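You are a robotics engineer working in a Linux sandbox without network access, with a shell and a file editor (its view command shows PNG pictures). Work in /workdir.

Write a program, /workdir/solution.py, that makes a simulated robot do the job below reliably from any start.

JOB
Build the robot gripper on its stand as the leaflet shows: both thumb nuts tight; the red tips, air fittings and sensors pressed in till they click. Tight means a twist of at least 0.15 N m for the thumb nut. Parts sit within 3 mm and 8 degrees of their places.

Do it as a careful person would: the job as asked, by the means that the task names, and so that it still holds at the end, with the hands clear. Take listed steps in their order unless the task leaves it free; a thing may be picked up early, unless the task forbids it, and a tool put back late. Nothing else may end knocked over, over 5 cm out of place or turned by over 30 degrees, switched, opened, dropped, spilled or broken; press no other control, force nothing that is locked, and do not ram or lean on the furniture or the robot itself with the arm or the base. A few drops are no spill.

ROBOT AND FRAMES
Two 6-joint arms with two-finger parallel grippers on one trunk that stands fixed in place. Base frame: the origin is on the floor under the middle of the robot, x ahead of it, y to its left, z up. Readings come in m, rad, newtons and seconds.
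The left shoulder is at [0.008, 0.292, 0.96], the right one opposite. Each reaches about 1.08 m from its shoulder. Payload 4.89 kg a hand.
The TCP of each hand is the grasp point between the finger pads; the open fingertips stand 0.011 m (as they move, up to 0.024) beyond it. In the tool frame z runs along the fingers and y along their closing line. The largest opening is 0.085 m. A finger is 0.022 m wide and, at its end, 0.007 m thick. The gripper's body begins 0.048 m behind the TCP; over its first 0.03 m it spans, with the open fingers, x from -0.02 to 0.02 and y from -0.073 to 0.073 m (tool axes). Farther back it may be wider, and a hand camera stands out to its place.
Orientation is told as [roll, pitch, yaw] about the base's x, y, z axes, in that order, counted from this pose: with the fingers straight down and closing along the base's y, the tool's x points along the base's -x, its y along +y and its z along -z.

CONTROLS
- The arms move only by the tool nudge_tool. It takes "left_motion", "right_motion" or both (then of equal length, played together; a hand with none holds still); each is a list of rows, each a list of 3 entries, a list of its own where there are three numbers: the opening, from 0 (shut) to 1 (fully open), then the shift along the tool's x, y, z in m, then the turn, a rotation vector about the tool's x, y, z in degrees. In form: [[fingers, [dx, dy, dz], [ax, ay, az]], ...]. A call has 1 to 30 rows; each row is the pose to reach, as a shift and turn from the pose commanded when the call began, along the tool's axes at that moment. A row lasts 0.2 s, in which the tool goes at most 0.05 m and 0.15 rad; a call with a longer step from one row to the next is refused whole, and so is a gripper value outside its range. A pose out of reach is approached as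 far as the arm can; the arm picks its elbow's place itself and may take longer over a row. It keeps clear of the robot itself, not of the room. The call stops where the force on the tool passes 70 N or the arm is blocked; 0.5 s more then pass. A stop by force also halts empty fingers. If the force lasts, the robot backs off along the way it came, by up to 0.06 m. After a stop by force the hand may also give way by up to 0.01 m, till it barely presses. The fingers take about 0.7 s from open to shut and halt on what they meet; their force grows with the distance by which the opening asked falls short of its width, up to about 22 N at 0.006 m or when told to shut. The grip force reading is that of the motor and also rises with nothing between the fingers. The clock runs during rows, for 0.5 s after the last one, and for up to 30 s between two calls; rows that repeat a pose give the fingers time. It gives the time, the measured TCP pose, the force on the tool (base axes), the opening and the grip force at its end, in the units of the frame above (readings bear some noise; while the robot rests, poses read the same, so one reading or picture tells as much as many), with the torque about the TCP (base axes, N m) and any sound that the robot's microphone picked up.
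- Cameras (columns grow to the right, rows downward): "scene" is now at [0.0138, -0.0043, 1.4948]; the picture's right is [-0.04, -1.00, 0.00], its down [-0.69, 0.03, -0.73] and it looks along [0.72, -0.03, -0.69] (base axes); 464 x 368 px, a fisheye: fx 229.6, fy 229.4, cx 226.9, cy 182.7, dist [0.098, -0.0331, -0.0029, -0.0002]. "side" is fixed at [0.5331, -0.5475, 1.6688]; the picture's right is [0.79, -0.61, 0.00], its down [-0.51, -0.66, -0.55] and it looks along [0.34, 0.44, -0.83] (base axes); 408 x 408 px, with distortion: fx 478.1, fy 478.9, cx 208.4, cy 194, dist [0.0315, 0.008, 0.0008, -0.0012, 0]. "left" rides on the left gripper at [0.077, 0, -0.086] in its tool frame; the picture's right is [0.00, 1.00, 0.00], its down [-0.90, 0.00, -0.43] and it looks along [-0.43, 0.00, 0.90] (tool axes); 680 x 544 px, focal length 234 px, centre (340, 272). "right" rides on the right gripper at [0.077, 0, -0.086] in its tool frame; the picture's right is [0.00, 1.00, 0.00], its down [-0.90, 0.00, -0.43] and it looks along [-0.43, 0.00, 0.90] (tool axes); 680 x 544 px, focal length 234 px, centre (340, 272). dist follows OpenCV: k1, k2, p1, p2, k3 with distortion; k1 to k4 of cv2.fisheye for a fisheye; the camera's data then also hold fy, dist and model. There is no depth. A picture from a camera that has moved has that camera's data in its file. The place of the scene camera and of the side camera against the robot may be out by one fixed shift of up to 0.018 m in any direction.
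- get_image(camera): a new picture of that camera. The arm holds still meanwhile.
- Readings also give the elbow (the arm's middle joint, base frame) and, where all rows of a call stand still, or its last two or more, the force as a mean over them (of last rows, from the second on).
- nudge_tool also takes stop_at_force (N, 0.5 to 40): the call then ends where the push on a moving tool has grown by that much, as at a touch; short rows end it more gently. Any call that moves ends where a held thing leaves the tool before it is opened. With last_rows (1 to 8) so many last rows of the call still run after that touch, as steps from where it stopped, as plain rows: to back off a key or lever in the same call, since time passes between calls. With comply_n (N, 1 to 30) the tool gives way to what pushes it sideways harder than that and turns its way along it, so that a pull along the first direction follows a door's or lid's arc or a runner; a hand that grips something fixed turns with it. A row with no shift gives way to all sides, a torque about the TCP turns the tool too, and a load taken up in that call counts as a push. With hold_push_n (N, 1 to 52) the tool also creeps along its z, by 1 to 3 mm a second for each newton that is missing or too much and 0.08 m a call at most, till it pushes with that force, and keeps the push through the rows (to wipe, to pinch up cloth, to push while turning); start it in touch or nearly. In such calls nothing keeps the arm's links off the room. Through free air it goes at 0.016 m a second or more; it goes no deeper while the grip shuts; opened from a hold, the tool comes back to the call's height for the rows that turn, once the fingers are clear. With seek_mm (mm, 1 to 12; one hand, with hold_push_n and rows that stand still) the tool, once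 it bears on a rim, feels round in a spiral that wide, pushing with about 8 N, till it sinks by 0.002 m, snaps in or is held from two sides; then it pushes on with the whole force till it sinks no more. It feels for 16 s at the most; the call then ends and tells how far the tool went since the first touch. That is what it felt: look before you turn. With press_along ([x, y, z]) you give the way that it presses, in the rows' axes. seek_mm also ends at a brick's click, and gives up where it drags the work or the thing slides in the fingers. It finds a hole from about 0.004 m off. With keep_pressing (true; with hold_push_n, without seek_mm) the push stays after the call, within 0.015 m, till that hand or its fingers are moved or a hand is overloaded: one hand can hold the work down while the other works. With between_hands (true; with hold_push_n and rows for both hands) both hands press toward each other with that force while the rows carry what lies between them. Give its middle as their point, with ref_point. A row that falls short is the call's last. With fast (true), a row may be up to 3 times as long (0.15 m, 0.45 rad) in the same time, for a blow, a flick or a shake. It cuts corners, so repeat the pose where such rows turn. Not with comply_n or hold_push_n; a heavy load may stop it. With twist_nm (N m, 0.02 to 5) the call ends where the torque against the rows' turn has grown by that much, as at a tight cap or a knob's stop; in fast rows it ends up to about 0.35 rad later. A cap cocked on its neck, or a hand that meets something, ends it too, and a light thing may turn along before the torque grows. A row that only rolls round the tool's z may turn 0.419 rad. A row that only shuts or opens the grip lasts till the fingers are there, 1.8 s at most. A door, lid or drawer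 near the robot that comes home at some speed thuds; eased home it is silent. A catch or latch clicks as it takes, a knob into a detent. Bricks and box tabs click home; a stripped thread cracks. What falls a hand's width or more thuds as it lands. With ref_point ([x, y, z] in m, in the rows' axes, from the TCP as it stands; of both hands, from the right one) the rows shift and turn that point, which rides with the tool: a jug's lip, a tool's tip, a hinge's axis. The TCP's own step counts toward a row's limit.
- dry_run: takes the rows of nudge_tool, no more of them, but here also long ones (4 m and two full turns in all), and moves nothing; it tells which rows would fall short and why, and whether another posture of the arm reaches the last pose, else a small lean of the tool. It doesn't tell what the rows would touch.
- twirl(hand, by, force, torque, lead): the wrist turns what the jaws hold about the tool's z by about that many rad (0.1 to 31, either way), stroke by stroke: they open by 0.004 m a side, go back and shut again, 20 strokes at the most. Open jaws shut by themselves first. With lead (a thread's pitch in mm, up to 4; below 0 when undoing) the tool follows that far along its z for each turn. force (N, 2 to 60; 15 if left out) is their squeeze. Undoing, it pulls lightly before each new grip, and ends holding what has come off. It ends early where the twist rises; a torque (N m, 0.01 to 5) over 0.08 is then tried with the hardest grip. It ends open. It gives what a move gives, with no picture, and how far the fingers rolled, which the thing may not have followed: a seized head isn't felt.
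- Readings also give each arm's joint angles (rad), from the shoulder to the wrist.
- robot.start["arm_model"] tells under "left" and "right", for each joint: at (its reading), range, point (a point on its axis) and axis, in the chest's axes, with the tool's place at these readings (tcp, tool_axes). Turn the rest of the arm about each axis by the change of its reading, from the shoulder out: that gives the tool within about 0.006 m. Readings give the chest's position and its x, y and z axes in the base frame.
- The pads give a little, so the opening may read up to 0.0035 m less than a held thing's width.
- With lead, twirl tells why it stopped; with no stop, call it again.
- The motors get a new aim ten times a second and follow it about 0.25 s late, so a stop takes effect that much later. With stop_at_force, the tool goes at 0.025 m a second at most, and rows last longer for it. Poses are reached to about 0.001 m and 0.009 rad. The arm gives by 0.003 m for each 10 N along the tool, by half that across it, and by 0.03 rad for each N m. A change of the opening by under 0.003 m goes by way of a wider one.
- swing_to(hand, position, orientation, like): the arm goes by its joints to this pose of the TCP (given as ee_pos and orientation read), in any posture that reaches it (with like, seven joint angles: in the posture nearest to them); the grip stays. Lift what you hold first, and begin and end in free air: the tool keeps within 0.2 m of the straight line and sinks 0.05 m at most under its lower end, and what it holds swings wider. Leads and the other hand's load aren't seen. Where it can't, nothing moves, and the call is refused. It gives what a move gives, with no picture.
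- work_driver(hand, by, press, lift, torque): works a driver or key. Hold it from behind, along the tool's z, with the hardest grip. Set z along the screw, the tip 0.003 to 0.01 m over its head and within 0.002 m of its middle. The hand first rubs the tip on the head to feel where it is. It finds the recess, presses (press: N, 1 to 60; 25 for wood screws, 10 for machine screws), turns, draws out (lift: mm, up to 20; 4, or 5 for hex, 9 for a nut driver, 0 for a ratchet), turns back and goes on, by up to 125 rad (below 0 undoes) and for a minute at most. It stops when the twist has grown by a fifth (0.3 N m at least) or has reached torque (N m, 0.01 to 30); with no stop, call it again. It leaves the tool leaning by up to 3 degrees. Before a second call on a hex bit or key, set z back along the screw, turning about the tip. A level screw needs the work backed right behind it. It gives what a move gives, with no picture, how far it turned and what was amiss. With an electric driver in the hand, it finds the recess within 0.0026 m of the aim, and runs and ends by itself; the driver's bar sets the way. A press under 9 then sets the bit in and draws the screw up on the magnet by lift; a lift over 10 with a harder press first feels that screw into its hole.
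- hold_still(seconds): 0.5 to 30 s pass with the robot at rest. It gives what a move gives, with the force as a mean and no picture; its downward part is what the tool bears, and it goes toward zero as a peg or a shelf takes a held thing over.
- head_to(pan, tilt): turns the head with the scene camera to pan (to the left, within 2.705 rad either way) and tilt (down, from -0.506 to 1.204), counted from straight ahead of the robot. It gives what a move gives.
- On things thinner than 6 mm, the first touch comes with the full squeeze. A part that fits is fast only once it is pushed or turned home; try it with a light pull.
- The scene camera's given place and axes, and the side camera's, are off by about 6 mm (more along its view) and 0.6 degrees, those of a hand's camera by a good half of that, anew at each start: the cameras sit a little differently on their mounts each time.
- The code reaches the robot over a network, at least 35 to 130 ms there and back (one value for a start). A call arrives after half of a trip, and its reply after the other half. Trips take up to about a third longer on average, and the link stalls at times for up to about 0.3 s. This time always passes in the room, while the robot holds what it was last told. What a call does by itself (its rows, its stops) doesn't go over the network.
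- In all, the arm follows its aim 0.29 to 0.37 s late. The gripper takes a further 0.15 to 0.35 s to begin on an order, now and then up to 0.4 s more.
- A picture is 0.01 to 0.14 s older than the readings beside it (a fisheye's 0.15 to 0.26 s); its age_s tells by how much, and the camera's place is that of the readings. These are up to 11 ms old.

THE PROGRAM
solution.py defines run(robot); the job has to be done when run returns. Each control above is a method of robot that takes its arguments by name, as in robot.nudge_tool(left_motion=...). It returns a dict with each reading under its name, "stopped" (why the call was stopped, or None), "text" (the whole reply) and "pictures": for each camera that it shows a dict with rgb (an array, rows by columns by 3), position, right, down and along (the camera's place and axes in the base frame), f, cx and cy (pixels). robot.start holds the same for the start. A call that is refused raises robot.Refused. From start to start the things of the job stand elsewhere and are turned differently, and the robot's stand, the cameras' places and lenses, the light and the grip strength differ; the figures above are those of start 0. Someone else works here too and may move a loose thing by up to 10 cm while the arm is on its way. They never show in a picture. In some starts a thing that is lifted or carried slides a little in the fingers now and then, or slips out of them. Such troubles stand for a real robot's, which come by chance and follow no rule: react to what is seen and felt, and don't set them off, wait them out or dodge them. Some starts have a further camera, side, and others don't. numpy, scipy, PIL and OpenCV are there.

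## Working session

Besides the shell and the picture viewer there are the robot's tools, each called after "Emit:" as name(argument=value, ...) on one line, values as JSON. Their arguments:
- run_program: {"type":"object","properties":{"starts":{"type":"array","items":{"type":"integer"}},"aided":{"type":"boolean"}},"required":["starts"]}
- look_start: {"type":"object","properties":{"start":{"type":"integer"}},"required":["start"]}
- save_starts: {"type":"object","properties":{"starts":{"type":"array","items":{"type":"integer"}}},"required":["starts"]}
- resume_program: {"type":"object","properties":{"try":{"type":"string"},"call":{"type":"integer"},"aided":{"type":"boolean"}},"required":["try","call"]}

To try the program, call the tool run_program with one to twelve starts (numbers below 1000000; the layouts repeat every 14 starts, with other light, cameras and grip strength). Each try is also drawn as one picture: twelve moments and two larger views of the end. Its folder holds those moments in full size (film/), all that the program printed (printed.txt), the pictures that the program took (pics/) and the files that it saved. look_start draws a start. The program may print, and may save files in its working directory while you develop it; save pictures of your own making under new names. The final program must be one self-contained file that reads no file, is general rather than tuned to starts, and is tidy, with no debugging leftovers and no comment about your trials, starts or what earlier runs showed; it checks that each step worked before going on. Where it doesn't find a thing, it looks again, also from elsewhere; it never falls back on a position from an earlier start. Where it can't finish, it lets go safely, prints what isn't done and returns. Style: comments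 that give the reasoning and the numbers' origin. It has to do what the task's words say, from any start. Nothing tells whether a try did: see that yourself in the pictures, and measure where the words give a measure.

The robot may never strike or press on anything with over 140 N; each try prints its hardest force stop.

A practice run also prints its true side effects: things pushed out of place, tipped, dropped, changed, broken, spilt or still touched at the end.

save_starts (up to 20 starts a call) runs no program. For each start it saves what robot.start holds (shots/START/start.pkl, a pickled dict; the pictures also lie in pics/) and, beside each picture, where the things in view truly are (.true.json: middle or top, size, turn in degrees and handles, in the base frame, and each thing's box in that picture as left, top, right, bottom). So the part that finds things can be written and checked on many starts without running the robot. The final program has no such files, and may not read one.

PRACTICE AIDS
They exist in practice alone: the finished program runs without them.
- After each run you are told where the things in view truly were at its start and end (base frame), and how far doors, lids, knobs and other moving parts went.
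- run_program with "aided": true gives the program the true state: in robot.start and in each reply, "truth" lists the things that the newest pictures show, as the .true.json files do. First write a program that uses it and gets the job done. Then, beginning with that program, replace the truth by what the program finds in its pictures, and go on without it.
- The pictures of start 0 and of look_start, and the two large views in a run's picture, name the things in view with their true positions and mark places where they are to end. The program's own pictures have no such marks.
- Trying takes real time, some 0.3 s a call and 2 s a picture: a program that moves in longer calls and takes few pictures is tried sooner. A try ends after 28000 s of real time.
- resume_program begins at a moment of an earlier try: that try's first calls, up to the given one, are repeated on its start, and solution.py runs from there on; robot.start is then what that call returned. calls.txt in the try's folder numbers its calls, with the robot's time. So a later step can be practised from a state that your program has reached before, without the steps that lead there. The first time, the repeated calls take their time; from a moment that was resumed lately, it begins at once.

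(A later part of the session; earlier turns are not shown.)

View /workdir/runs/002_start1/pics/000_side.png

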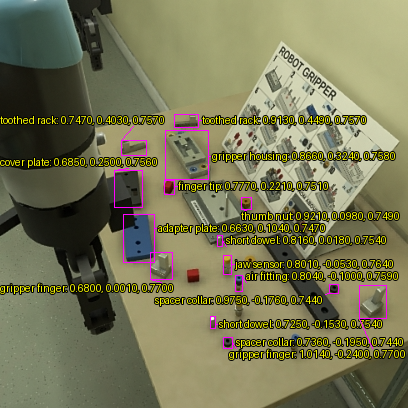

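```bash
cd /workdir; mkdir -p v; python3 -c "
import pickle, cv2, numpy as np, json
for s in range(14):
    d=pickle.load(open(f'shots/{s}/start.pkl','rb'))
    print(s, d['left_ee_pos'], d['right_ee_pos'], d['head pan, tilt'], list(d['pictures']), d['chest position'])
    t=json.load(open(f'shots/{s}/pics/000_left.true.json'))
    for th in t['things']: print('    ', th['name'], th['centre'], th['yaw'], th['foot_top_z'], [ (k,v) for k,v in th.items() if k not in ('name','centre','yaw','foot_top_z','size','tilt','box')])
d=pickle.load(open('shots/0/start.pkl','rb'))
im=d['pictures']['side']['rgb']
cv2.imwrite('v/a.png', cv2.resize(im[:,:,::-1],None,fx=3,fy=3,interpolation=cv2.INTER_CUBIC))
"
```

```text
0 [0.5554, 0.0756, 1.0703] [0.469, -0.3062, 1.1227] [-0.044, 0.759] ['scene', 'right', 'left', 'side'] [0.0002, -0.0001, 0.96]
     adapter plate [0.82, 0.253, 0.747] -74.0 [0.74, 0.754] []
     gripper housing [0.921, 0.159, 0.758] -96.0 [0.74, 0.776] []
     pinion [0.676, -0.001, 0.75] -23.0 [0.74, 0.76] []
     cover plate [0.741, 0.11, 0.756] -117.0 [0.752, 0.76] []
     short dowel [0.832, -0.317, 0.754] -128.0 [0.74, 0.768] []
     toothed rack [0.663, 0.224, 0.757] 18.0 [0.74, 0.774] []
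     spacer collar [0.628, 0.126, 0.744] -130.0 [0.74, 0.749] []
     gripper finger [1.032, -0.334, 0.77] -23.0 [0.74, 0.8] []
     short dowel [0.802, -0.294, 0.754] -35.0 [0.74, 0.768] []
     toothed rack [1.046, 0.228, 0.757] 116.0 [0.74, 0.774] []
     spacer collar [0.693, -0.153, 0.744] -48.0 [0.74, 0.749] []
     gripper finger [1.076, -0.396, 0.77] -78.0 [0.74, 0.8] []
     thumb nut [0.695, -0.267, 0.749] 68.0 [0.74, 0.758] []
     finger tip [0.768, -0.403, 0.751] 134.0 [0.74, 0.762] []
     air fitting [0.754, -0.158, 0.759] 172.0 [0.74, 0.778] []
     jaw sensor [0.861, -0.411, 0.764] -87.0 [0.74, 0.788] []
1 [0.675, 0.3512, 1.0504] [0.5352, -0.2643, 1.121] [0.07, 0.75] ['scene', 'right', 'left', 'side'] [0.0, 0.0001, 0.9601]
     adapter plate [0.663, 0.104, 0.747] -103.0 [0.74, 0.754] []
     gripper housing [0.866, 0.324, 0.758] -89.0 [0.74, 0.776] []
     pinion [1.102, 0.39, 0.75] 127.0 [0.74, 0.76] []
     cover plate [0.685, 0.25, 0.756] -103.0 [0.752, 0.76] []
     short dowel [0.725, -0.153, 0.754] -160.0 [0.74, 0.768] []
     toothed rack [0.747, 0.403, 0.757] -178.0 [0.74, 0.774] []
     spacer collar [0.975, -0.176, 0.744] -108.0 [0.74, 0.749] []
     gripper finger [0.68, 0.001, 0.77] 37.0 [0.74, 0.8] []
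     short dowel [0.816, 0.018, 0.754] 94.0 [0.74, 0.768] []
     toothed rack [0.913, 0.449, 0.757] -17.0 [0.74, 0.774] []
     spacer collar [0.736, -0.195, 0.744] -50.0 [0.74, 0.749] []
     gripper finger [1.014, -0.24, 0.77] 101.0 [0.74, 0.8] []
     thumb nut [0.921, 0.098, 0.749] -66.0 [0.74, 0.758] []
     finger tip [0.777, 0.221, 0.751] -43.0 [0.74, 0.762] []
     air fitting [0.804, -0.1, 0.759] 86.0 [0.74, 0.778] []
     jaw sensor [0.801, -0.053, 0.764] 103.0 [0.74, 0.788] []
2 [0.6468, 0.2945, 1.1144] [0.5122, -0.2272, 1.1228] [0.473, 0.902] ['scene', 'right', 'left', 'side'] [0.0, -0.0, 0.9601]
     adapter plate [0.809, 0.224, 0.747] -91.0 [0.74, 0.754] []
     gripper housing [0.924, 0.26, 0.758] -88.0 [0.74, 0.776] []
     pinion [0.972, 0.432, 0.75] 171.0 [0.74, 0.76] []
     cover plate [0.735, 0.19, 0.756] -90.0 [0.752, 0.76] []
     short dowel [0.714, -0.289, 0.754] 82.0 [0.74, 0.768] []
     toothed rack [0.641, 0.264, 0.757] -14.0 [0.74, 0.774] []
     spacer collar [0.657, 0.186, 0.744] 65.0 [0.74, 0.749] []
     gripper finger [0.779, 0.004, 0.77] -122.0 [0.74, 0.8] []
     short dowel [0.846, -0.161, 0.754] 124.0 [0.74, 0.768] []
     toothed rack [1.036, 0.362, 0.757] -45.0 [0.74, 0.774] []
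     spacer collar [0.709, -0.197, 0.744] -85.0 [0.74, 0.749] []
     gripper finger [0.835, -0.094, 0.77] 98.0 [0.74, 0.8] []
     thumb nut [0.689, -0.1, 0.749] 3.0 [0.74, 0.758] []
     finger tip [0.776, -0.15, 0.751] -101.0 [0.74, 0.762] []
     air fitting [0.954, -0.125, 0.759] -178.0 [0.74, 0.778] []
     jaw sensor [0.924, 0.042, 0.764] 111.0 [0.74, 0.788] []
3 [0.5569, 0.4095, 1.0756] [0.5466, -0.1238, 1.1208] [0.007, 0.862] ['scene', 'right', 'left', 'side'] [0.0, -0.0001, 0.96]
     adapter plate [1.04, 0.487, 0.747] 63.0 [0.74, 0.754] []
     gripper housing [0.903, 0.392, 0.758] -103.0 [0.74, 0.776] []
     pinion [0.917, 0.524, 0.75] 79.0 [0.74, 0.76] []
     cover plate [0.763, 0.327, 0.756] -61.0 [0.752, 0.76] []
     short dowel [0.671, 0.017, 0.754] 103.0 [0.74, 0.768] []
     toothed rack [0.677, 0.362, 0.757] 98.0 [0.74, 0.774] []
     spacer collar [1.064, -0.103, 0.744] 9.0 [0.74, 0.749] []
     gripper finger [0.684, 0.133, 0.77] -154.0 [0.74, 0.8] []
     short dowel [0.94, 0.068, 0.754] -34.0 [0.74, 0.768] []
     toothed rack [0.828, 0.534, 0.757] 7.0 [0.74, 0.774] []
     spacer collar [0.73, -0.163, 0.744] -157.0 [0.74, 0.749] []
     gripper finger [0.746, 0.184, 0.77] -127.0 [0.74, 0.8] []
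     thumb nut [0.748, 0.064, 0.749] 55.0 [0.74, 0.758] []
     finger tip [0.797, -0.155, 0.751] 168.0 [0.74, 0.762] []
     air fitting [0.859, -0.145, 0.759] 140.0 [0.74, 0.778] []
     jaw sensor [0.881, -0.021, 0.764] -59.0 [0.74, 0.788] []
4 [0.5544, 0.0826, 1.0965] [0.5151, -0.3991, 1.0892] [-0.131, 0.806] ['scene', 'right', 'left', 'side'] [-0.0001, 0.0001, 0.96]
     adapter plate [0.841, 0.18, 0.747] 79.0 [0.74, 0.754] []
     gripper housing [0.928, 0.311, 0.758] -169.0 [0.74, 0.776] []
     pinion [0.798, 0.28, 0.75] -36.0 [0.74, 0.76] []
     cover plate [0.732, 0.145, 0.756] -85.0 [0.752, 0.76] []
     short dowel [0.738, -0.379, 0.754] -110.0 [0.74, 0.768] []
     toothed rack [0.711, 0.243, 0.757] -173.0 [0.74, 0.774] []
     spacer collar [0.7, 0.021, 0.744] 118.0 [0.74, 0.749] []
     gripper finger [0.932, -0.038, 0.77] -42.0 [0.74, 0.8] []
     short dowel [1.001, -0.233, 0.754] -6.0 [0.74, 0.768] []
     toothed rack [0.744, 0.35, 0.757] -93.0 [0.74, 0.774] []
     spacer collar [1.003, -0.276, 0.744] -161.0 [0.74, 0.749] []
     gripper finger [0.721, -0.116, 0.77] -175.0 [0.74, 0.8] []
     thumb nut [0.695, -0.193, 0.749] -3.0 [0.74, 0.758] []
     finger tip [0.781, -0.001, 0.751] -17.0 [0.74, 0.762] []
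     air fitting [0.743, -0.297, 0.759] 28.0 [0.74, 0.778] []
     jaw sensor [0.847, -0.157, 0.764] 158.0 [0.74, 0.788] []
5 [0.5623, 0.2746, 1.0625] [0.5766, -0.2057, 1.0908] [0.042, 0.745] ['scene', 'right', 'left', 'side'] [-0.0, -0.0, 0.9598]
     adapter plate [0.841, 0.261, 0.747] -93.0 [0.74, 0.754] []
     gripper housing [0.924, 0.259, 0.758] -89.0 [0.74, 0.776] []
     pinion [1.082, 0.297, 0.75] -50.0 [0.74, 0.76] []
     cover plate [0.687, 0.199, 0.756] -114.0 [0.752, 0.76] []
     short dowel [0.717, -0.105, 0.754] 10.0 [0.74, 0.768] []
     toothed rack [0.833, 0.352, 0.757] -16.0 [0.74, 0.774] []
     spacer collar [1.094, -0.225, 0.744] 162.0 [0.74, 0.749] []
     gripper finger [0.762, -0.154, 0.77] -45.0 [0.74, 0.8] []
     short dowel [0.75, -0.026, 0.754] -107.0 [0.74, 0.768] []
     toothed rack [0.753, 0.392, 0.757] 173.0 [0.74, 0.774] []
     spacer collar [0.711, 0.051, 0.744] 138.0 [0.74, 0.749] []
     gripper finger [0.85, -0.115, 0.77] -112.0 [0.74, 0.8] []
     thumb nut [0.682, -0.089, 0.749] 71.0 [0.74, 0.758] []
     finger tip [0.69, -0.204, 0.751] 166.0 [0.74, 0.762] []
     air fitting [0.813, -0.208, 0.759] 136.0 [0.74, 0.778] []
     jaw sensor [0.701, -0.139, 0.764] 119.0 [0.74, 0.788] []
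6 [0.509, 0.2348, 1.0219] [0.5318, -0.1767, 1.1121] [0.154, 0.949] ['scene', 'right', 'left', 'side'] [0.0001, 0.0002, 0.96]
     adapter plate [0.728, 0.326, 0.747] -44.0 [0.74, 0.754] []
     gripper housing [0.921, 0.264, 0.758] -98.0 [0.74, 0.776] []
     pinion [0.718, -0.096, 0.75] -93.0 [0.74, 0.76] []
     cover plate [0.736, 0.152, 0.756] -97.0 [0.752, 0.76] []
     short dowel [0.821, 0.106, 0.754] 120.0 [0.74, 0.768] []
     toothed rack [0.833, 0.241, 0.757] -59.0 [0.74, 0.774] []
     spacer collar [0.731, 0.039, 0.744] 14.0 [0.74, 0.749] []
     gripper finger [0.854, -0.111, 0.77] -55.0 [0.74, 0.8] []
     short dowel [0.869, -0.3, 0.754] 145.0 [0.74, 0.768] []
     toothed rack [1.071, 0.324, 0.757] 49.0 [0.74, 0.774] []
     spacer collar [0.778, -0.148, 0.744] -96.0 [0.74, 0.749] []
     gripper finger [0.781, -0.192, 0.77] 132.0 [0.74, 0.8] []
     thumb nut [0.783, 0.057, 0.749] 158.0 [0.74, 0.758] []
     finger tip [0.864, -0.172, 0.751] -119.0 [0.74, 0.762] []
     air fitting [0.735, -0.027, 0.759] -105.0 [0.74, 0.778] []
     jaw sensor [0.751, -0.292, 0.764] 153.0 [0.74, 0.788] []
7 [0.6764, 0.4192, 1.044] [0.5369, -0.1611, 1.0622] [0.058, 0.859] ['scene', 'right', 'left', 'side'] [0.0001, -0.0, 0.96]
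     adapter plate [0.801, 0.272, 0.747] -120.0 [0.74, 0.754] []
     gripper housing [0.919, 0.258, 0.758] -132.0 [0.74, 0.776] []
     pinion [0.661, 0.377, 0.75] -15.0 [0.74, 0.76] []
     cover plate [0.687, 0.304, 0.756] -136.0 [0.752, 0.76] []
     short dowel [0.519, -0.013, 0.754] 54.0 [0.74, 0.768] []
     toothed rack [0.747, 0.41, 0.757] 41.0 [0.74, 0.774] []
     spacer collar [0.468, 0.088, 0.744] -16.0 [0.74, 0.749] []
     gripper finger [0.578, -0.193, 0.77] -59.0 [0.74, 0.8] []
     short dowel [0.589, -0.267, 0.754] -48.0 [0.74, 0.768] []
     toothed rack [1.014, 0.235, 0.757] -161.0 [0.74, 0.774] []
     spacer collar [0.814, 0.14, 0.744] -177.0 [0.74, 0.749] []
     gripper finger [0.593, 0.259, 0.77] 23.0 [0.74, 0.8] []
     thumb nut [0.539, 0.087, 0.749] -116.0 [0.74, 0.758] []
     finger tip [0.457, -0.13, 0.751] 103.0 [0.74, 0.762] []
     air fitting [0.623, 0.047, 0.759] -120.0 [0.74, 0.778] []
     jaw sensor [0.486, -0.053, 0.764] -126.0 [0.74, 0.788] []
8 [0.6823, 0.3361, 1.022] [0.5231, -0.2003, 1.0705] [0.134, 0.326] ['scene', 'right', 'left', 'side'] [0.0, -0.0001, 0.96]
     adapter plate [0.971, 0.53, 0.747] 16.0 [0.74, 0.754] []
     gripper housing [0.87, 0.35, 0.758] -48.0 [0.74, 0.776] []
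     pinion [0.998, 0.406, 0.75] -140.0 [0.74, 0.76] []
     cover plate [0.699, 0.296, 0.756] -122.0 [0.752, 0.76] []
     short dowel [0.872, -0.058, 0.745] 94.0 [0.739, 0.751] []
     toothed rack [0.789, 0.523, 0.757] -34.0 [0.74, 0.774] []
     spacer collar [0.694, -0.117, 0.744] 86.0 [0.74, 0.749] []
     gripper finger [1.032, -0.151, 0.77] 157.0 [0.74, 0.8] []
     short dowel [0.859, 0.047, 0.754] 29.0 [0.74, 0.768] []
     toothed rack [0.858, 0.508, 0.757] 62.0 [0.74, 0.774] []
     spacer collar [0.704, 0.146, 0.744] 114.0 [0.74, 0.749] []
     gripper finger [0.74, 0.067, 0.77] 178.0 [0.74, 0.8] []
     thumb nut [0.804, -0.084, 0.749] 109.0 [0.74, 0.758] []
     finger tip [0.807, 0.006, 0.751] 35.0 [0.74, 0.762] []
     air fitting [0.998, -0.102, 0.759] -117.0 [0.74, 0.778] []
     jaw sensor [0.918, 0.185, 0.764] 146.0 [0.74, 0.788] []
9 [0.655, 0.3654, 1.0527] [0.6308, -0.1706, 1.0891] [-0.26, 0.534] ['scene', 'right', 'left', 'side'] [0.0002, -0.0, 0.96]
     adapter plate [0.882, 0.278, 0.747] 79.0 [0.74, 0.754] []
     gripper housing [0.972, 0.302, 0.758] -89.0 [0.74, 0.776] []
     pinion [0.835, 0.054, 0.75] -131.0 [0.74, 0.76] []
     cover plate [0.789, 0.279, 0.756] -82.0 [0.752, 0.76] []
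     short dowel [0.833, 0.011, 0.754] 94.0 [0.74, 0.768] []
     toothed rack [0.89, 0.443, 0.757] -20.0 [0.74, 0.774] []
     spacer collar [0.759, 0.159, 0.744] -27.0 [0.74, 0.749] []
     gripper finger [0.905, -0.142, 0.77] -25.0 [0.74, 0.8] []
     short dowel [0.753, 0.08, 0.754] 77.0 [0.74, 0.768] []
     toothed rack [0.7, 0.361, 0.757] 57.0 [0.74, 0.774] []
     spacer collar [0.841, 0.129, 0.744] -76.0 [0.74, 0.749] []
     gripper finger [0.692, 0.142, 0.77] 149.0 [0.74, 0.8] []
     thumb nut [0.748, -0.058, 0.749] -49.0 [0.74, 0.758] []
     finger tip [0.83, -0.029, 0.751] 59.0 [0.74, 0.762] []
     air fitting [0.743, 0.031, 0.759] 160.0 [0.74, 0.778] []
     jaw sensor [0.783, 0.037, 0.764] -132.0 [0.74, 0.788] []
10 [0.5133, 0.2255, 1.0645] [0.6242, -0.2756, 1.1121] [0.033, 0.808] ['scene', 'right', 'left', 'side'] [-0.0001, 0.0, 0.9599]
     adapter plate [0.92, 0.399, 0.747] 72.0 [0.74, 0.754] []
     gripper housing [0.989, 0.193, 0.758] -138.0 [0.74, 0.776] []
     pinion [1.051, 0.096, 0.75] 173.0 [0.74, 0.76] []
     cover plate [0.854, 0.234, 0.756] -136.0 [0.752, 0.76] []
     short dowel [0.647, -0.308, 0.754] 161.0 [0.74, 0.768] []
     toothed rack [0.956, 0.284, 0.757] -131.0 [0.74, 0.774] []
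     spacer collar [0.904, 0.105, 0.744] 82.0 [0.74, 0.749] []
     gripper finger [0.671, 0.261, 0.77] -52.0 [0.74, 0.8] []
     short dowel [0.674, -0.272, 0.754] 71.0 [0.74, 0.768] []
     toothed rack [1.074, 0.323, 0.757] 144.0 [0.74, 0.774] []
     spacer collar [0.644, 0.016, 0.744] -95.0 [0.74, 0.749] []
     gripper finger [0.731, 0.151, 0.77] -54.0 [0.74, 0.8] []
     thumb nut [0.597, -0.13, 0.749] 118.0 [0.74, 0.758] []
     finger tip [0.603, 0.183, 0.751] -149.0 [0.74, 0.762] []
     air fitting [0.595, -0.036, 0.759] 170.0 [0.74, 0.778] []
     jaw sensor [0.471, -0.077, 0.764] -58.0 [0.74, 0.788] []
11 [0.5263, 0.193, 1.1067] [0.6308, -0.2488, 1.1017] [-0.218, 0.998] ['scene', 'right', 'left', 'side'] [-0.0001, 0.0, 0.9601]
     adapter plate [0.764, 0.332, 0.747] -166.0 [0.74, 0.754] []
     gripper housing [0.925, 0.215, 0.758] -92.0 [0.74, 0.776] []
     pinion [0.744, -0.091, 0.75] -179.0 [0.74, 0.76] []
     cover plate [0.712, 0.151, 0.756] -95.0 [0.752, 0.76] []
     short dowel [0.913, -0.081, 0.754] -93.0 [0.74, 0.768] []
     toothed rack [0.897, 0.363, 0.757] -119.0 [0.74, 0.774] []
     spacer collar [0.788, -0.009, 0.744] 105.0 [0.74, 0.749] []
     gripper finger [0.862, -0.112, 0.77] -173.0 [0.74, 0.8] []
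     short dowel [0.808, -0.303, 0.754] 26.0 [0.74, 0.768] []
     toothed rack [1.0, 0.294, 0.757] -98.0 [0.74, 0.774] []
     spacer collar [0.664, -0.057, 0.744] 86.0 [0.74, 0.749] []
     gripper finger [1.055, -0.327, 0.77] 129.0 [0.74, 0.8] []
     thumb nut [0.785, 0.155, 0.749] -117.0 [0.74, 0.758] []
     finger tip [1.014, -0.383, 0.751] 71.0 [0.74, 0.762] []
     air fitting [0.854, -0.198, 0.759] 36.0 [0.74, 0.778] []
     jaw sensor [0.742, -0.371, 0.764] 103.0 [0.74, 0.788] []
12 [0.5137, 0.2244, 1.0821] [0.5227, -0.2014, 1.0851] [0.225, 0.956] ['scene', 'right', 'left', 'side'] [0.0, 0.0001, 0.96]
     adapter plate [0.847, 0.206, 0.747] -96.0 [0.74, 0.754] []
     gripper housing [0.785, 0.32, 0.758] -1.0 [0.74, 0.776] []
     pinion [0.94, 0.433, 0.75] 109.0 [0.74, 0.76] []
     cover plate [0.696, 0.117, 0.756] -105.0 [0.752, 0.76] []
     short dowel [0.871, -0.173, 0.754] -60.0 [0.74, 0.768] []
     toothed rack [0.743, 0.417, 0.757] 11.0 [0.74, 0.774] []
     spacer collar [1.023, -0.295, 0.744] -44.0 [0.74, 0.749] []
     gripper finger [0.828, -0.166, 0.77] -18.0 [0.74, 0.8] []
     short dowel [0.858, -0.038, 0.754] 72.0 [0.74, 0.768] []
     toothed rack [0.872, 0.43, 0.757] -137.0 [0.74, 0.774] []
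     spacer collar [0.792, 0.005, 0.744] 44.0 [0.74, 0.749] []
     gripper finger [0.942, 0.109, 0.77] -157.0 [0.74, 0.8] []
     thumb nut [0.678, -0.195, 0.749] 110.0 [0.74, 0.758] []
     finger tip [0.635, -0.146, 0.751] -62.0 [0.74, 0.762] []
     air fitting [0.67, -0.074, 0.759] -151.0 [0.74, 0.778] []
     jaw sensor [0.641, -0.255, 0.764] 133.0 [0.74, 0.788] []
13 [0.5114, 0.2291, 1.0583] [0.6732, -0.2462, 1.031] [-0.009, 0.822] ['scene', 'right', 'left', 'side'] [0.0001, 0.0001, 0.9601]
     adapter plate [0.798, 0.264, 0.747] -24.0 [0.74, 0.754] []
     gripper housing [0.923, 0.245, 0.758] -88.0 [0.74, 0.776] []
     pinion [1.096, 0.277, 0.75] -22.0 [0.74, 0.76] []
     cover plate [0.733, 0.121, 0.756] -90.0 [0.752, 0.76] []
     short dowel [0.78, 0.014, 0.754] -149.0 [0.74, 0.768] []
     toothed rack [0.816, 0.37, 0.757] 156.0 [0.74, 0.774] []
     spacer collar [0.857, -0.096, 0.744] -136.0 [0.74, 0.749] []
     gripper finger [0.845, -0.167, 0.77] -160.0 [0.74, 0.8] []
     short dowel [0.906, -0.086, 0.754] -172.0 [0.74, 0.768] []
     toothed rack [1.034, 0.3, 0.757] -172.0 [0.74, 0.774] []
     spacer collar [1.04, -0.308, 0.744] 10.0 [0.74, 0.749] []
     gripper finger [0.644, -0.139, 0.77] -176.0 [0.74, 0.8] []
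     thumb nut [0.677, 0.076, 0.749] -77.0 [0.74, 0.758] []
     finger tip [0.662, -0.043, 0.751] 67.0 [0.74, 0.762] []
     air fitting [0.903, 0.101, 0.759] -30.0 [0.74, 0.778] []
     jaw sensor [1.032, -0.353, 0.764] -124.0 [0.74, 0.788] []
```

View /workdir/v/a.png

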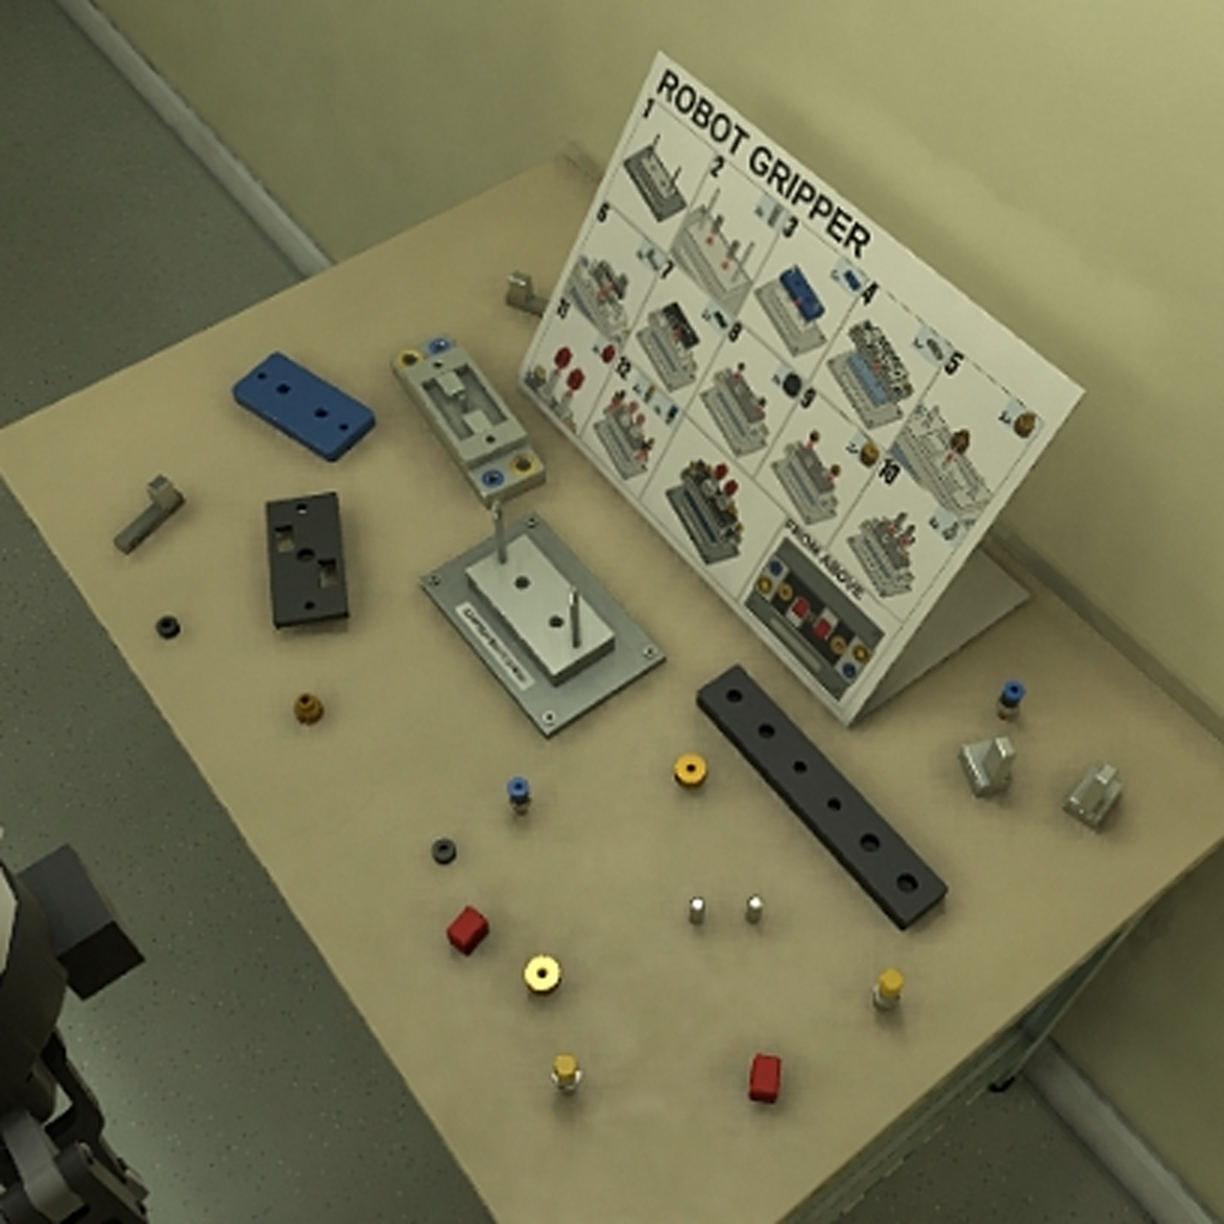

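```bash
cd /workdir; cat > tools.py <<'E'
import numpy as np, cv2, pickle, json
def ray(p,u,v):
    u=np.atleast_1d(u).astype(float); v=np.atleast_1d(v).astype(float)
    K=np.array([[p['f'],0,p['cx']],[0,p.get('fy',p['f']),p['cy']],[0,0,1.]])
    pts=np.stack([u,v],-1).reshape(-1,1,2)
    if p.get('model')=='fisheye': n=cv2.fisheye.undistortPoints(pts,K,np.array(p['dist'],float))
    elif 'dist' in p: n=cv2.undistortPoints(pts,K,np.array(p['dist'],float))
    else: n=cv2.undistortPoints(pts,K,None)
    n=n.reshape(-1,2)
    return n[:,:1]*np.array(p['right'])+n[:,1:]*np.array(p['down'])+np.array(p['along'])
def onplane(p,u,v,z):
    r=ray(p,u,v); o=np.array(p['position'])
    return o+r*((z-o[2])/r[:,2:])
def proj(p,X):
    X=np.asarray(X,float); sh=X.shape[:-1]
    d=X.reshape(-1,3)-np.array(p['position'])
    c=np.stack([d@np.array(p['right']),d@np.array(p['down']),d@np.array(p['along'])],-1)
    K=np.array([[p['f'],0,p['cx']],[0,p.get('fy',p['f']),p['cy']],[0,0,1.]])
    if p.get('model')=='fisheye': uv=cv2.fisheye.projectPoints(c.reshape(-1,1,3),np.zeros(3),np.zeros(3),K,np.array(p['dist'],float))[0]
    elif 'dist' in p: uv=cv2.projectPoints(c,np.zeros(3),np.zeros(3),K,np.array(p['dist'],float))[0]
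    else: uv=c[:,:2]/c[:,2:]*p['f']+[p['cx'],p['cy']]
    return uv.reshape(sh+(2,))
def tri(obs):
    A=np.zeros((3,3));b=np.zeros(3)
    for p,u,v in obs:
        r=ray(p,u,v)[0]; r/=np.linalg.norm(r); M=np.eye(3)-np.outer(r,r); A+=M; b+=M@np.array(p['position'])
    return np.linalg.solve(A,b)
def ortho(p,z,x0,x1,y0,y1,res):
    xs=np.arange(x1,x0,-res); ys=np.arange(y1,y0,-res)
    X,Y=np.meshgrid(xs,ys,indexing='ij')
    uv=proj(p,np.stack([X,Y,np.full_like(X,z)],-1)).astype(np.float32)
    return cv2.remap(p['rgb'],uv[...,0],uv[...,1],cv2.INTER_CUBIC)
def save(name,rgb): cv2.imwrite(name,rgb[:,:,::-1])
def load(png):
    p=json.load(open(png[:-4]+'.json')); p['rgb']=cv2.imread(png)[:,:,::-1].copy(); return p
E
python3 -c "
from tools import *
d=pickle.load(open('shots/0/start.pkl','rb'))
p=d['pictures']['side']
print(onplane(p,[520/3,848/3,1030/3],[385/3,725/3,597/3],0.74))
q=d['pictures']['scene']
print(tri([(p,1083/3,392/3),(q,265,100)]))
print(onplane(p,[420/3,548/3,665/3,530/3],[580/3,738/3,657/3,510/3],0.745))
ims=[]
for s in range(14):
    d=pickle.load(open(f'shots/{s}/start.pkl','rb'))
    im=ortho(d['pictures']['side'],0.74,0.35,1.3,-0.6,0.75,0.003)
    cv2.putText(im,str(s),(5,20),0,0.7,(255,0,0),2)
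    ims.append(im)
ims+= [ims[0]*0]*2
save('v/a.png',np.vstack([np.hstack(ims[i*4:i*4+4]) for i in range(4)]))
"
```

```text
[[ 0.96024021  0.15981636  0.74      ]
 [ 0.96212714 -0.25365154  0.74      ]
 [ 1.14876885 -0.25622702  0.74      ]]
[ 1.10400273 -0.25182776  1.02077257]
[[ 0.7818655   0.03968157  0.745     ]
 [ 0.78072256 -0.13169233  0.745     ]
 [ 0.88970561 -0.12978451  0.745     ]
 [ 0.88834374  0.04299184  0.745     ]]
```

View /workdir/v/a.png

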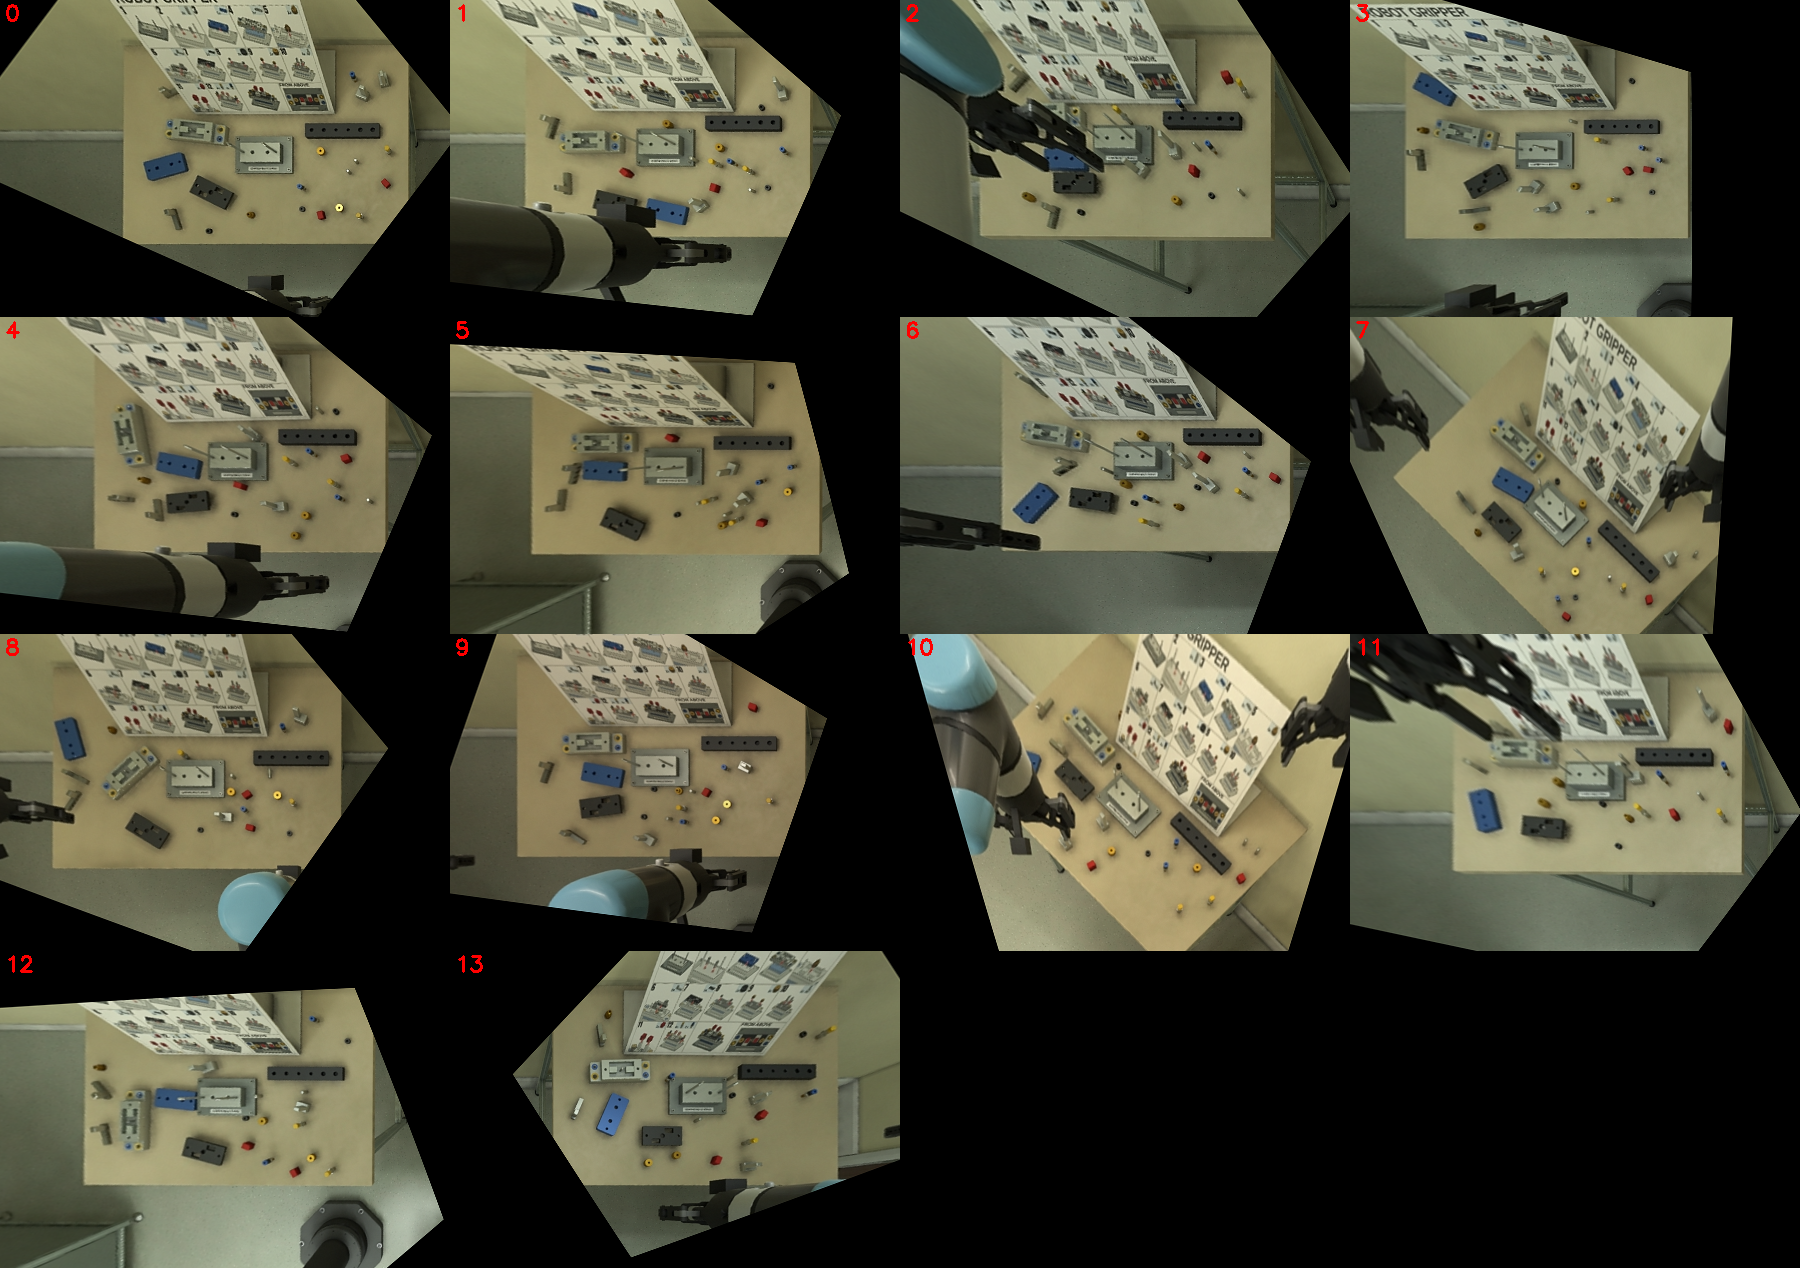

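```bash
cd /workdir; cat > mlib.py <<'E'
import numpy as np, math, pickle
from scipy.spatial.transform import Rotation as Rot
R0=np.diag([-1.,1,-1])
def rmat(o): return Rot.from_euler('xyz',o).as_matrix()@R0
class Arm:
    def __init__(s,robot,side):
        s.robot=robot; s.side=side; s.r=robot.start; s.open=1.0
    def pose(s): return np.array(s.r[s.side+'_ee_pos']), rmat(s.r[s.side+'_orientation'])
    def go(s,p,R=None,op=None,step=0.045,astep=0.14,**kw):
        p0,Ra=s.pose()
        if R is None: R=Ra
        if op is not None: s.open=op
        d=Ra.T@(np.array(p)-p0); w=Rot.from_matrix(Ra.T@R).as_rotvec()
        n=max(1,math.ceil(np.linalg.norm(d)/step),math.ceil(np.linalg.norm(w)/astep))
        rows=[[s.open,list(d*k/n),list(np.degrees(w)*k/n)] for k in range(1,n+1)]
        if n>30:
            s.r=s.robot.nudge_tool(**{s.side+'_motion':rows[:30]},**kw); return s.go(p,R,op,step,astep,**kw)
        s.r=s.robot.nudge_tool(**{s.side+'_motion':rows},**kw)
        print(s.side,'go',np.round(p,4),'->',s.r[s.side+'_ee_pos'],s.r[s.side+'_orientation'],s.r['stopped'],list(s.r.get('pictures',{})))
        return s.r
E
cat > solution.py <<'E'
from mlib import *
def run(robot):
    R=Arm(robot,'right'); L=Arm(robot,'left')
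    L.go([0.55,0.4,1.1],rmat([0,0,0]))
    print(L.r['text'])
    print(L.r.get('truth'))
    Rm=rmat([0,-math.radians(37.5),0])
    print(Rm)
    n=np.array([-0.89,0,0.455]); up=np.array([0.455,0,0.89])
    for h in (0.22,0.13,0.05):
        for y in (-0.19,-0.05,0.09):
            c=np.array([0.961,y,0.74])+up*h+n*0.16
            p=c-Rm@np.array([0.077,0,-0.086])
            if h<0.1:
                Rm2=rmat([0,-math.radians(10),0]); c=np.array([0.961,y,0.74])+up*0.13+n*0.16
                p=c-Rm2@np.array([0.077,0,-0.086]); R.go(p,Rm2)
            else: R.go(p,Rm)
            r=robot.get_image(camera='right')
    print(r['text'])
E
```

```text
(no output)
```

Emit:
run_program(starts=[0], aided=true)

```text
start 0: the program crashed; ended at 0 s after 0 calls; force stops 0; side effects: none; picture: runs/003_start0/film.png
truly, at the start (base frame, m): adapter plate middle [0.82, 0.253, 0.747], turned -74.0 degrees; gripper housing middle [0.921, 0.159, 0.758], turned -96.0 degrees; pinion middle [0.676, -0.001, 0.75], turned -23.0 degrees; cover plate middle [0.741, 0.11, 0.756], turned -117.0 degrees; short dowel middle [0.832, -0.317, 0.754], turned -128.0 degrees; toothed rack middle [0.663, 0.224, 0.757], turned 18.0 degrees; spacer collar middle [0.628, 0.126, 0.744], turned -130.0 degrees; gripper finger middle [1.032, -0.334, 0.77], turned -23.0 degrees; short dowel middle [0.802, -0.294, 0.754], turned -35.0 degrees; toothed rack middle [1.046, 0.228, 0.757], turned 116.0 degrees; spacer collar middle [0.693, -0.153, 0.744], turned -48.0 degrees; gripper finger middle [1.076, -0.396, 0.77], turned -78.0 degrees; thumb nut middle [0.695, -0.267, 0.749], turned 68.0 degrees; finger tip middle [0.768, -0.403, 0.751], turned 134.0 degrees;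 air fitting middle [0.754, -0.158, 0.759], turned 172.0 degrees; jaw sensor middle [0.861, -0.411, 0.764], turned -87.0 degrees
truly, at the end (base frame, m): adapter plate middle [0.82, 0.253, 0.747], turned -74.0 degrees; gripper housing middle [0.921, 0.159, 0.758], turned -96.0 degrees; pinion middle [0.676, -0.001, 0.75], turned -23.0 degrees; cover plate middle [0.741, 0.11, 0.756], turned -117.0 degrees; short dowel middle [0.832, -0.317, 0.754], turned -128.0 degrees; toothed rack middle [0.663, 0.224, 0.757], turned 18.0 degrees; spacer collar middle [0.628, 0.126, 0.744], turned -130.0 degrees; gripper finger middle [1.032, -0.334, 0.77], turned -23.0 degrees; short dowel middle [0.802, -0.294, 0.754], turned -35.0 degrees; toothed rack middle [1.046, 0.228, 0.757], turned 116.0 degrees; spacer collar middle [0.693, -0.153, 0.744], turned -48.0 degrees; gripper finger middle [1.076, -0.396, 0.77], turned -78.0 degrees; thumb nut middle [0.695, -0.267, 0.749], turned 68.0 degrees; finger tip middle [0.768, -0.403, 0.751], turned 134.0 degrees; air fitting middle [0.754, -0.158, 0.759], turned 172.0 degrees; jaw sensor middle [0.861, -0.411, 0.764], turned -87.0 degrees
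Traceback (most recent call last):
  File "solution.py", line 1, in <module>
    from mlib import *
ModuleNotFoundError: No module named 'mlib'
```

```bash
cd /workdir; tail -n +2 solution.py > e1.py; cat mlib.py e1.py > solution.py
```

```text
(no output)
```

Emit:
run_program(starts=[0], aided=true)

```text
start 0: the program ran to its end; ended at 23 s after 19 calls; force stops 0; side effects: none; picture: runs/004_start0/film.png
truly, at the start (base frame, m): adapter plate middle [0.82, 0.253, 0.747], turned -74.0 degrees; gripper housing middle [0.921, 0.159, 0.758], turned -96.0 degrees; pinion middle [0.676, -0.001, 0.75], turned -23.0 degrees; cover plate middle [0.741, 0.11, 0.756], turned -117.0 degrees; short dowel middle [0.832, -0.317, 0.754], turned -128.0 degrees; toothed rack middle [0.663, 0.224, 0.757], turned 18.0 degrees; spacer collar middle [0.628, 0.126, 0.744], turned -130.0 degrees; gripper finger middle [1.032, -0.334, 0.77], turned -23.0 degrees; short dowel middle [0.802, -0.294, 0.754], turned -35.0 degrees; toothed rack middle [1.046, 0.228, 0.757], turned 116.0 degrees; spacer collar middle [0.693, -0.153, 0.744], turned -48.0 degrees; gripper finger middle [1.076, -0.396, 0.77], turned -78.0 degrees; thumb nut middle [0.695, -0.267, 0.749], turned 68.0 degrees; finger tip middle [0.768, -0.403, 0.751], turned 134.0 degrees; air fitting middle [0.754, -0.158, 0.759], turned 172.0 degrees; jaw sensor middle [0.861, -0.411, 0.764], turned -87.0 degrees
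truly, at the end (base frame, m): adapter plate middle [0.82, 0.253, 0.747], turned -74.0 degrees; gripper housing middle [0.921, 0.159, 0.758], turned -96.0 degrees; pinion middle [0.676, -0.001, 0.75], turned -23.0 degrees; cover plate middle [0.741, 0.11, 0.756], turned -117.0 degrees; short dowel middle [0.832, -0.317, 0.754], turned -128.0 degrees; toothed rack middle [0.663, 0.224, 0.757], turned 18.0 degrees; spacer collar middle [0.628, 0.126, 0.744], turned -130.0 degrees; gripper finger middle [1.032, -0.334, 0.77], turned -23.0 degrees; short dowel middle [0.802, -0.294, 0.754], turned -35.0 degrees; toothed rack middle [1.046, 0.228, 0.757], turned 116.0 degrees; spacer collar middle [0.693, -0.153, 0.744], turned -48.0 degrees; gripper finger middle [1.076, -0.396, 0.77], turned -78.0 degrees; thumb nut middle [0.695, -0.267, 0.749], turned 68.0 degrees; finger tip middle [0.768, -0.403, 0.751], turned 134.0 degrees; air fitting middle [0.754, -0.158, 0.759], turned 172.0 degrees; jaw sensor middle [0.861, -0.411, 0.764], turned -87.0 degrees
0.663, 0.224, 0.757], 'size': [0.064, 0.013, 0.034], 'yaw': 18.0, 'tilt': 0, 'foot_top_z': [0.74, 0.774]}, {'name': 'spacer collar', 'centre': [0.628, 0.126, 0.744], 'size': [0.016, 0.016, 0.009], 'yaw': -130.0, 'tilt': 0, 'foot_top_z': [0.74, 0.749]}, {'name': 'gripper finger', 'centre': [1.032, -0.334, 0.77], 'size': [0.024, 0.034, 0.06], 'yaw': -23.0, 'tilt': 0, 'foot_top_z': [0.74, 0.8]}, {'name': 'short dowel', 'centre': [0.802, -0.294, 0.754], 'size': [0.01, 0.01, 0.028], 'yaw': -35.0, 'tilt': 0, 'foot_top_z': [0.74, 0.768]}, {'name': 'toothed rack', 'centre': [1.046, 0.228, 0.757], 'size': [0.064, 0.013, 0.034], 'yaw': 116.0, 'tilt': 0, 'foot_top_z': [0.74, 0.774]}, {'name': 'spacer collar', 'centre': [0.693, -0.153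, 0.744], 'size': [0.016, 0.016, 0.009], 'yaw': -48.0, 'tilt': 0, 'foot_top_z': [0.74, 0.749]}, {'name': 'gripper finger', 'centre': [1.076, -0.396, 0.77], 'size': [0.024, 0.034, 0.06], 'yaw': -78.0, 'tilt': 0, 'foot_top_z': [0.74, 0.8]}, {'name': 'thumb nut', 'centre': [0.695, -0.267, 0.749], 'size': [0.021, 0.021, 0.018], 'yaw': 68.0, 'tilt': 0, 'foot_top_z': [0.74, 0.758]}, {'name': 'finger tip', 'centre': [0.768, -0.403, 0.751], 'size': [0.017, 0.023, 0.022], 'yaw': 134.0, 'tilt': 0, 'foot_top_z': [0.74, 0.762]}, {'name': 'air fitting', 'centre': [0.754, -0.158, 0.759], 'size': [0.016, 0.016, 0.038], 'yaw': 172.0, 'tilt': 0, 'foot_top_z': [0.74, 0.778]}, {'name': 'jaw sensor', 'centre': [0.861, -0.411, 0.764], 'size': [0.018, 0.018, 0.048], 'yaw': -87.0, 'tilt': 0, 'foot_top_z': [0.74, 0.788]}]
[[-0.79335334  0.          0.60876143]
 [ 0.          1.          0.        ]
 [-0.60876143  0.         -0.79335334]]
right go [ 1.0321 -0.19    0.9872] -> [1.0295, -0.1887, 0.988] [-0.002, -0.649, 0.0] None []
right go [ 1.0321 -0.05    0.9872] -> [1.031, -0.0749, 0.9872] [0.002, -0.661, 0.0] None []
right go [1.0321 0.09   0.9872] -> [1.0293, -0.07, 0.9867] [0.004, -0.663, 0.002] None []
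right go [ 0.9912 -0.19    0.9071] -> [0.9943, -0.1882, 0.9072] [0.003, -0.658, -0.007] None []
right go [ 0.9912 -0.05    0.9071] -> [0.9903, -0.0515, 0.9071] [-0.005, -0.655, 0.007] None []
right go [0.9912 0.09   0.9071] -> [0.9916, 0.0308, 0.9064] [0.002, -0.655, 0.002] None []
right go [ 0.9685 -0.19    0.8572] -> [0.9645, -0.1926, 0.859] [0.0, -0.173, 0.002] None []
right go [ 0.9685 -0.05    0.8572] -> [0.9667, -0.1118, 0.8573] [-0.002, -0.18, 0.002] None []
right go [0.9685 0.09   0.8572] -> [0.965, -0.1015, 0.8574] [0.005, -0.189, 0.0] None []
taken
```

```bash
cd /workdir; ls runs/004_start0 runs/004_start0/pics; cat runs/004_start0/calls.txt; head -c 1500 runs/004_start0/printed.txt
```

```text
runs/004_start0:
calls.txt
film
film.png
pics
printed.txt
solution.py

runs/004_start0/pics:
000_left.json
000_left.png
000_right.json
000_right.png
000_scene.json
000_scene.png
000_side.json
000_side.png
004_right.json
004_right.png
006_right.json
006_right.png
008_right.json
008_right.png
011_right.json
011_right.png
013_right.json
013_right.png
016_right.json
016_right.png
018_right.json
018_right.png
020_right.json
020_right.png
023_right.json
023_right.png
1 2.3 s nudge_tool
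2 5.8 s nudge_tool
3 5.9 s get_image
4 7.6 s nudge_tool
5 7.7 s get_image
6 8.6 s nudge_tool
7 8.7 s get_image
8 11.2 s nudge_tool
9 11.3 s get_image
10 13.7 s nudge_tool
11 13.8 s get_image
12 16.4 s nudge_tool
13 16.5 s get_image
14 18.4 s nudge_tool
15 18.5 s get_image
16 20.7 s nudge_tool
17 20.8 s get_image
18 23.1 s nudge_tool
19 23.2 s get_image
left go [0.55 0.4  1.1 ] -> [0.5505, 0.4011, 1.1015] [-0.003, 0.0, 0.0] None []
t: 2.3
left_ee_pos: [0.5505, 0.4011, 1.1015]
left_orientation: [-0.003, 0.0, 0.0]
left_wrist_force: [-0.3, -0.2, 0.8]
left_wrist_torque: [0.01, -0.02, -0.01]
left_width: 0.085
left_grip_force: 0.1
left_joint angles: [-0.241, -0.042, 0.0, 1.717, 1.676, 1.567, -0.241]
left_elbow: [0.044, 0.4108, 1.382]
right_ee_pos: [0.4689, -0.3062, 1.1228]
right_orientation: [0.001, 0.0, 0.0]
right_wrist_force: [0.4, -0.1, -0.8]
right_wrist_torque: [-0.04, -0.03, 0.02]
right_width: 0.0853
right_grip_force: 0.1
right_joint angles: [-0.051, -0.211, 0.0, 1.81, 1.599, 1.569, -0.051]
right_elbow: [-0.0253, -0.4109, 1.3766]
left joints allow a turn about the tool's z of: [2.793, -3.142]
chest position: [0.0002, -0.0001, 0.96]
chest axes: [[1.0, 0.0001, 0.0], [-0.0001, 1.0, 0.0], [0.0, 0.0, 1.0]]
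head pan, tilt: [-0.044, 0.759]
[{'name': 'adapter plate', 'centre': [0.82, 0.253, 0.747], 'size': [0.116, 0.056, 0.014], 'yaw': -74.0, 'tilt': 0, 'foot_top_z': [0.74, 0.754]}, {'name': 'gripper housing', 'centre': [0.921, 0.159, 0.758], 'size': [0.176, 0.056, 0.036], 'yaw': -96.0, 'tilt': 0, 'foot_top_z': [0.74, 0.776]}, {'name': 'pinion', 'centre': [0.676, -0.001, 0.75], 'size': [0.017, 0.017, 0.02], 'yaw': -23.0, 'tilt': 0, 'foot_top_z': [0.74, 0.76]}, {'name': 'cover plate', 'centre': [0.741, 0.11, 0.756], 'size': [0.116, 0.056, 0.008], 'yaw': -117.0, 'tilt': 0, 'foot_top_z': [0.752, 0.76]}, {'name': 'short dowel', 'centre':
```

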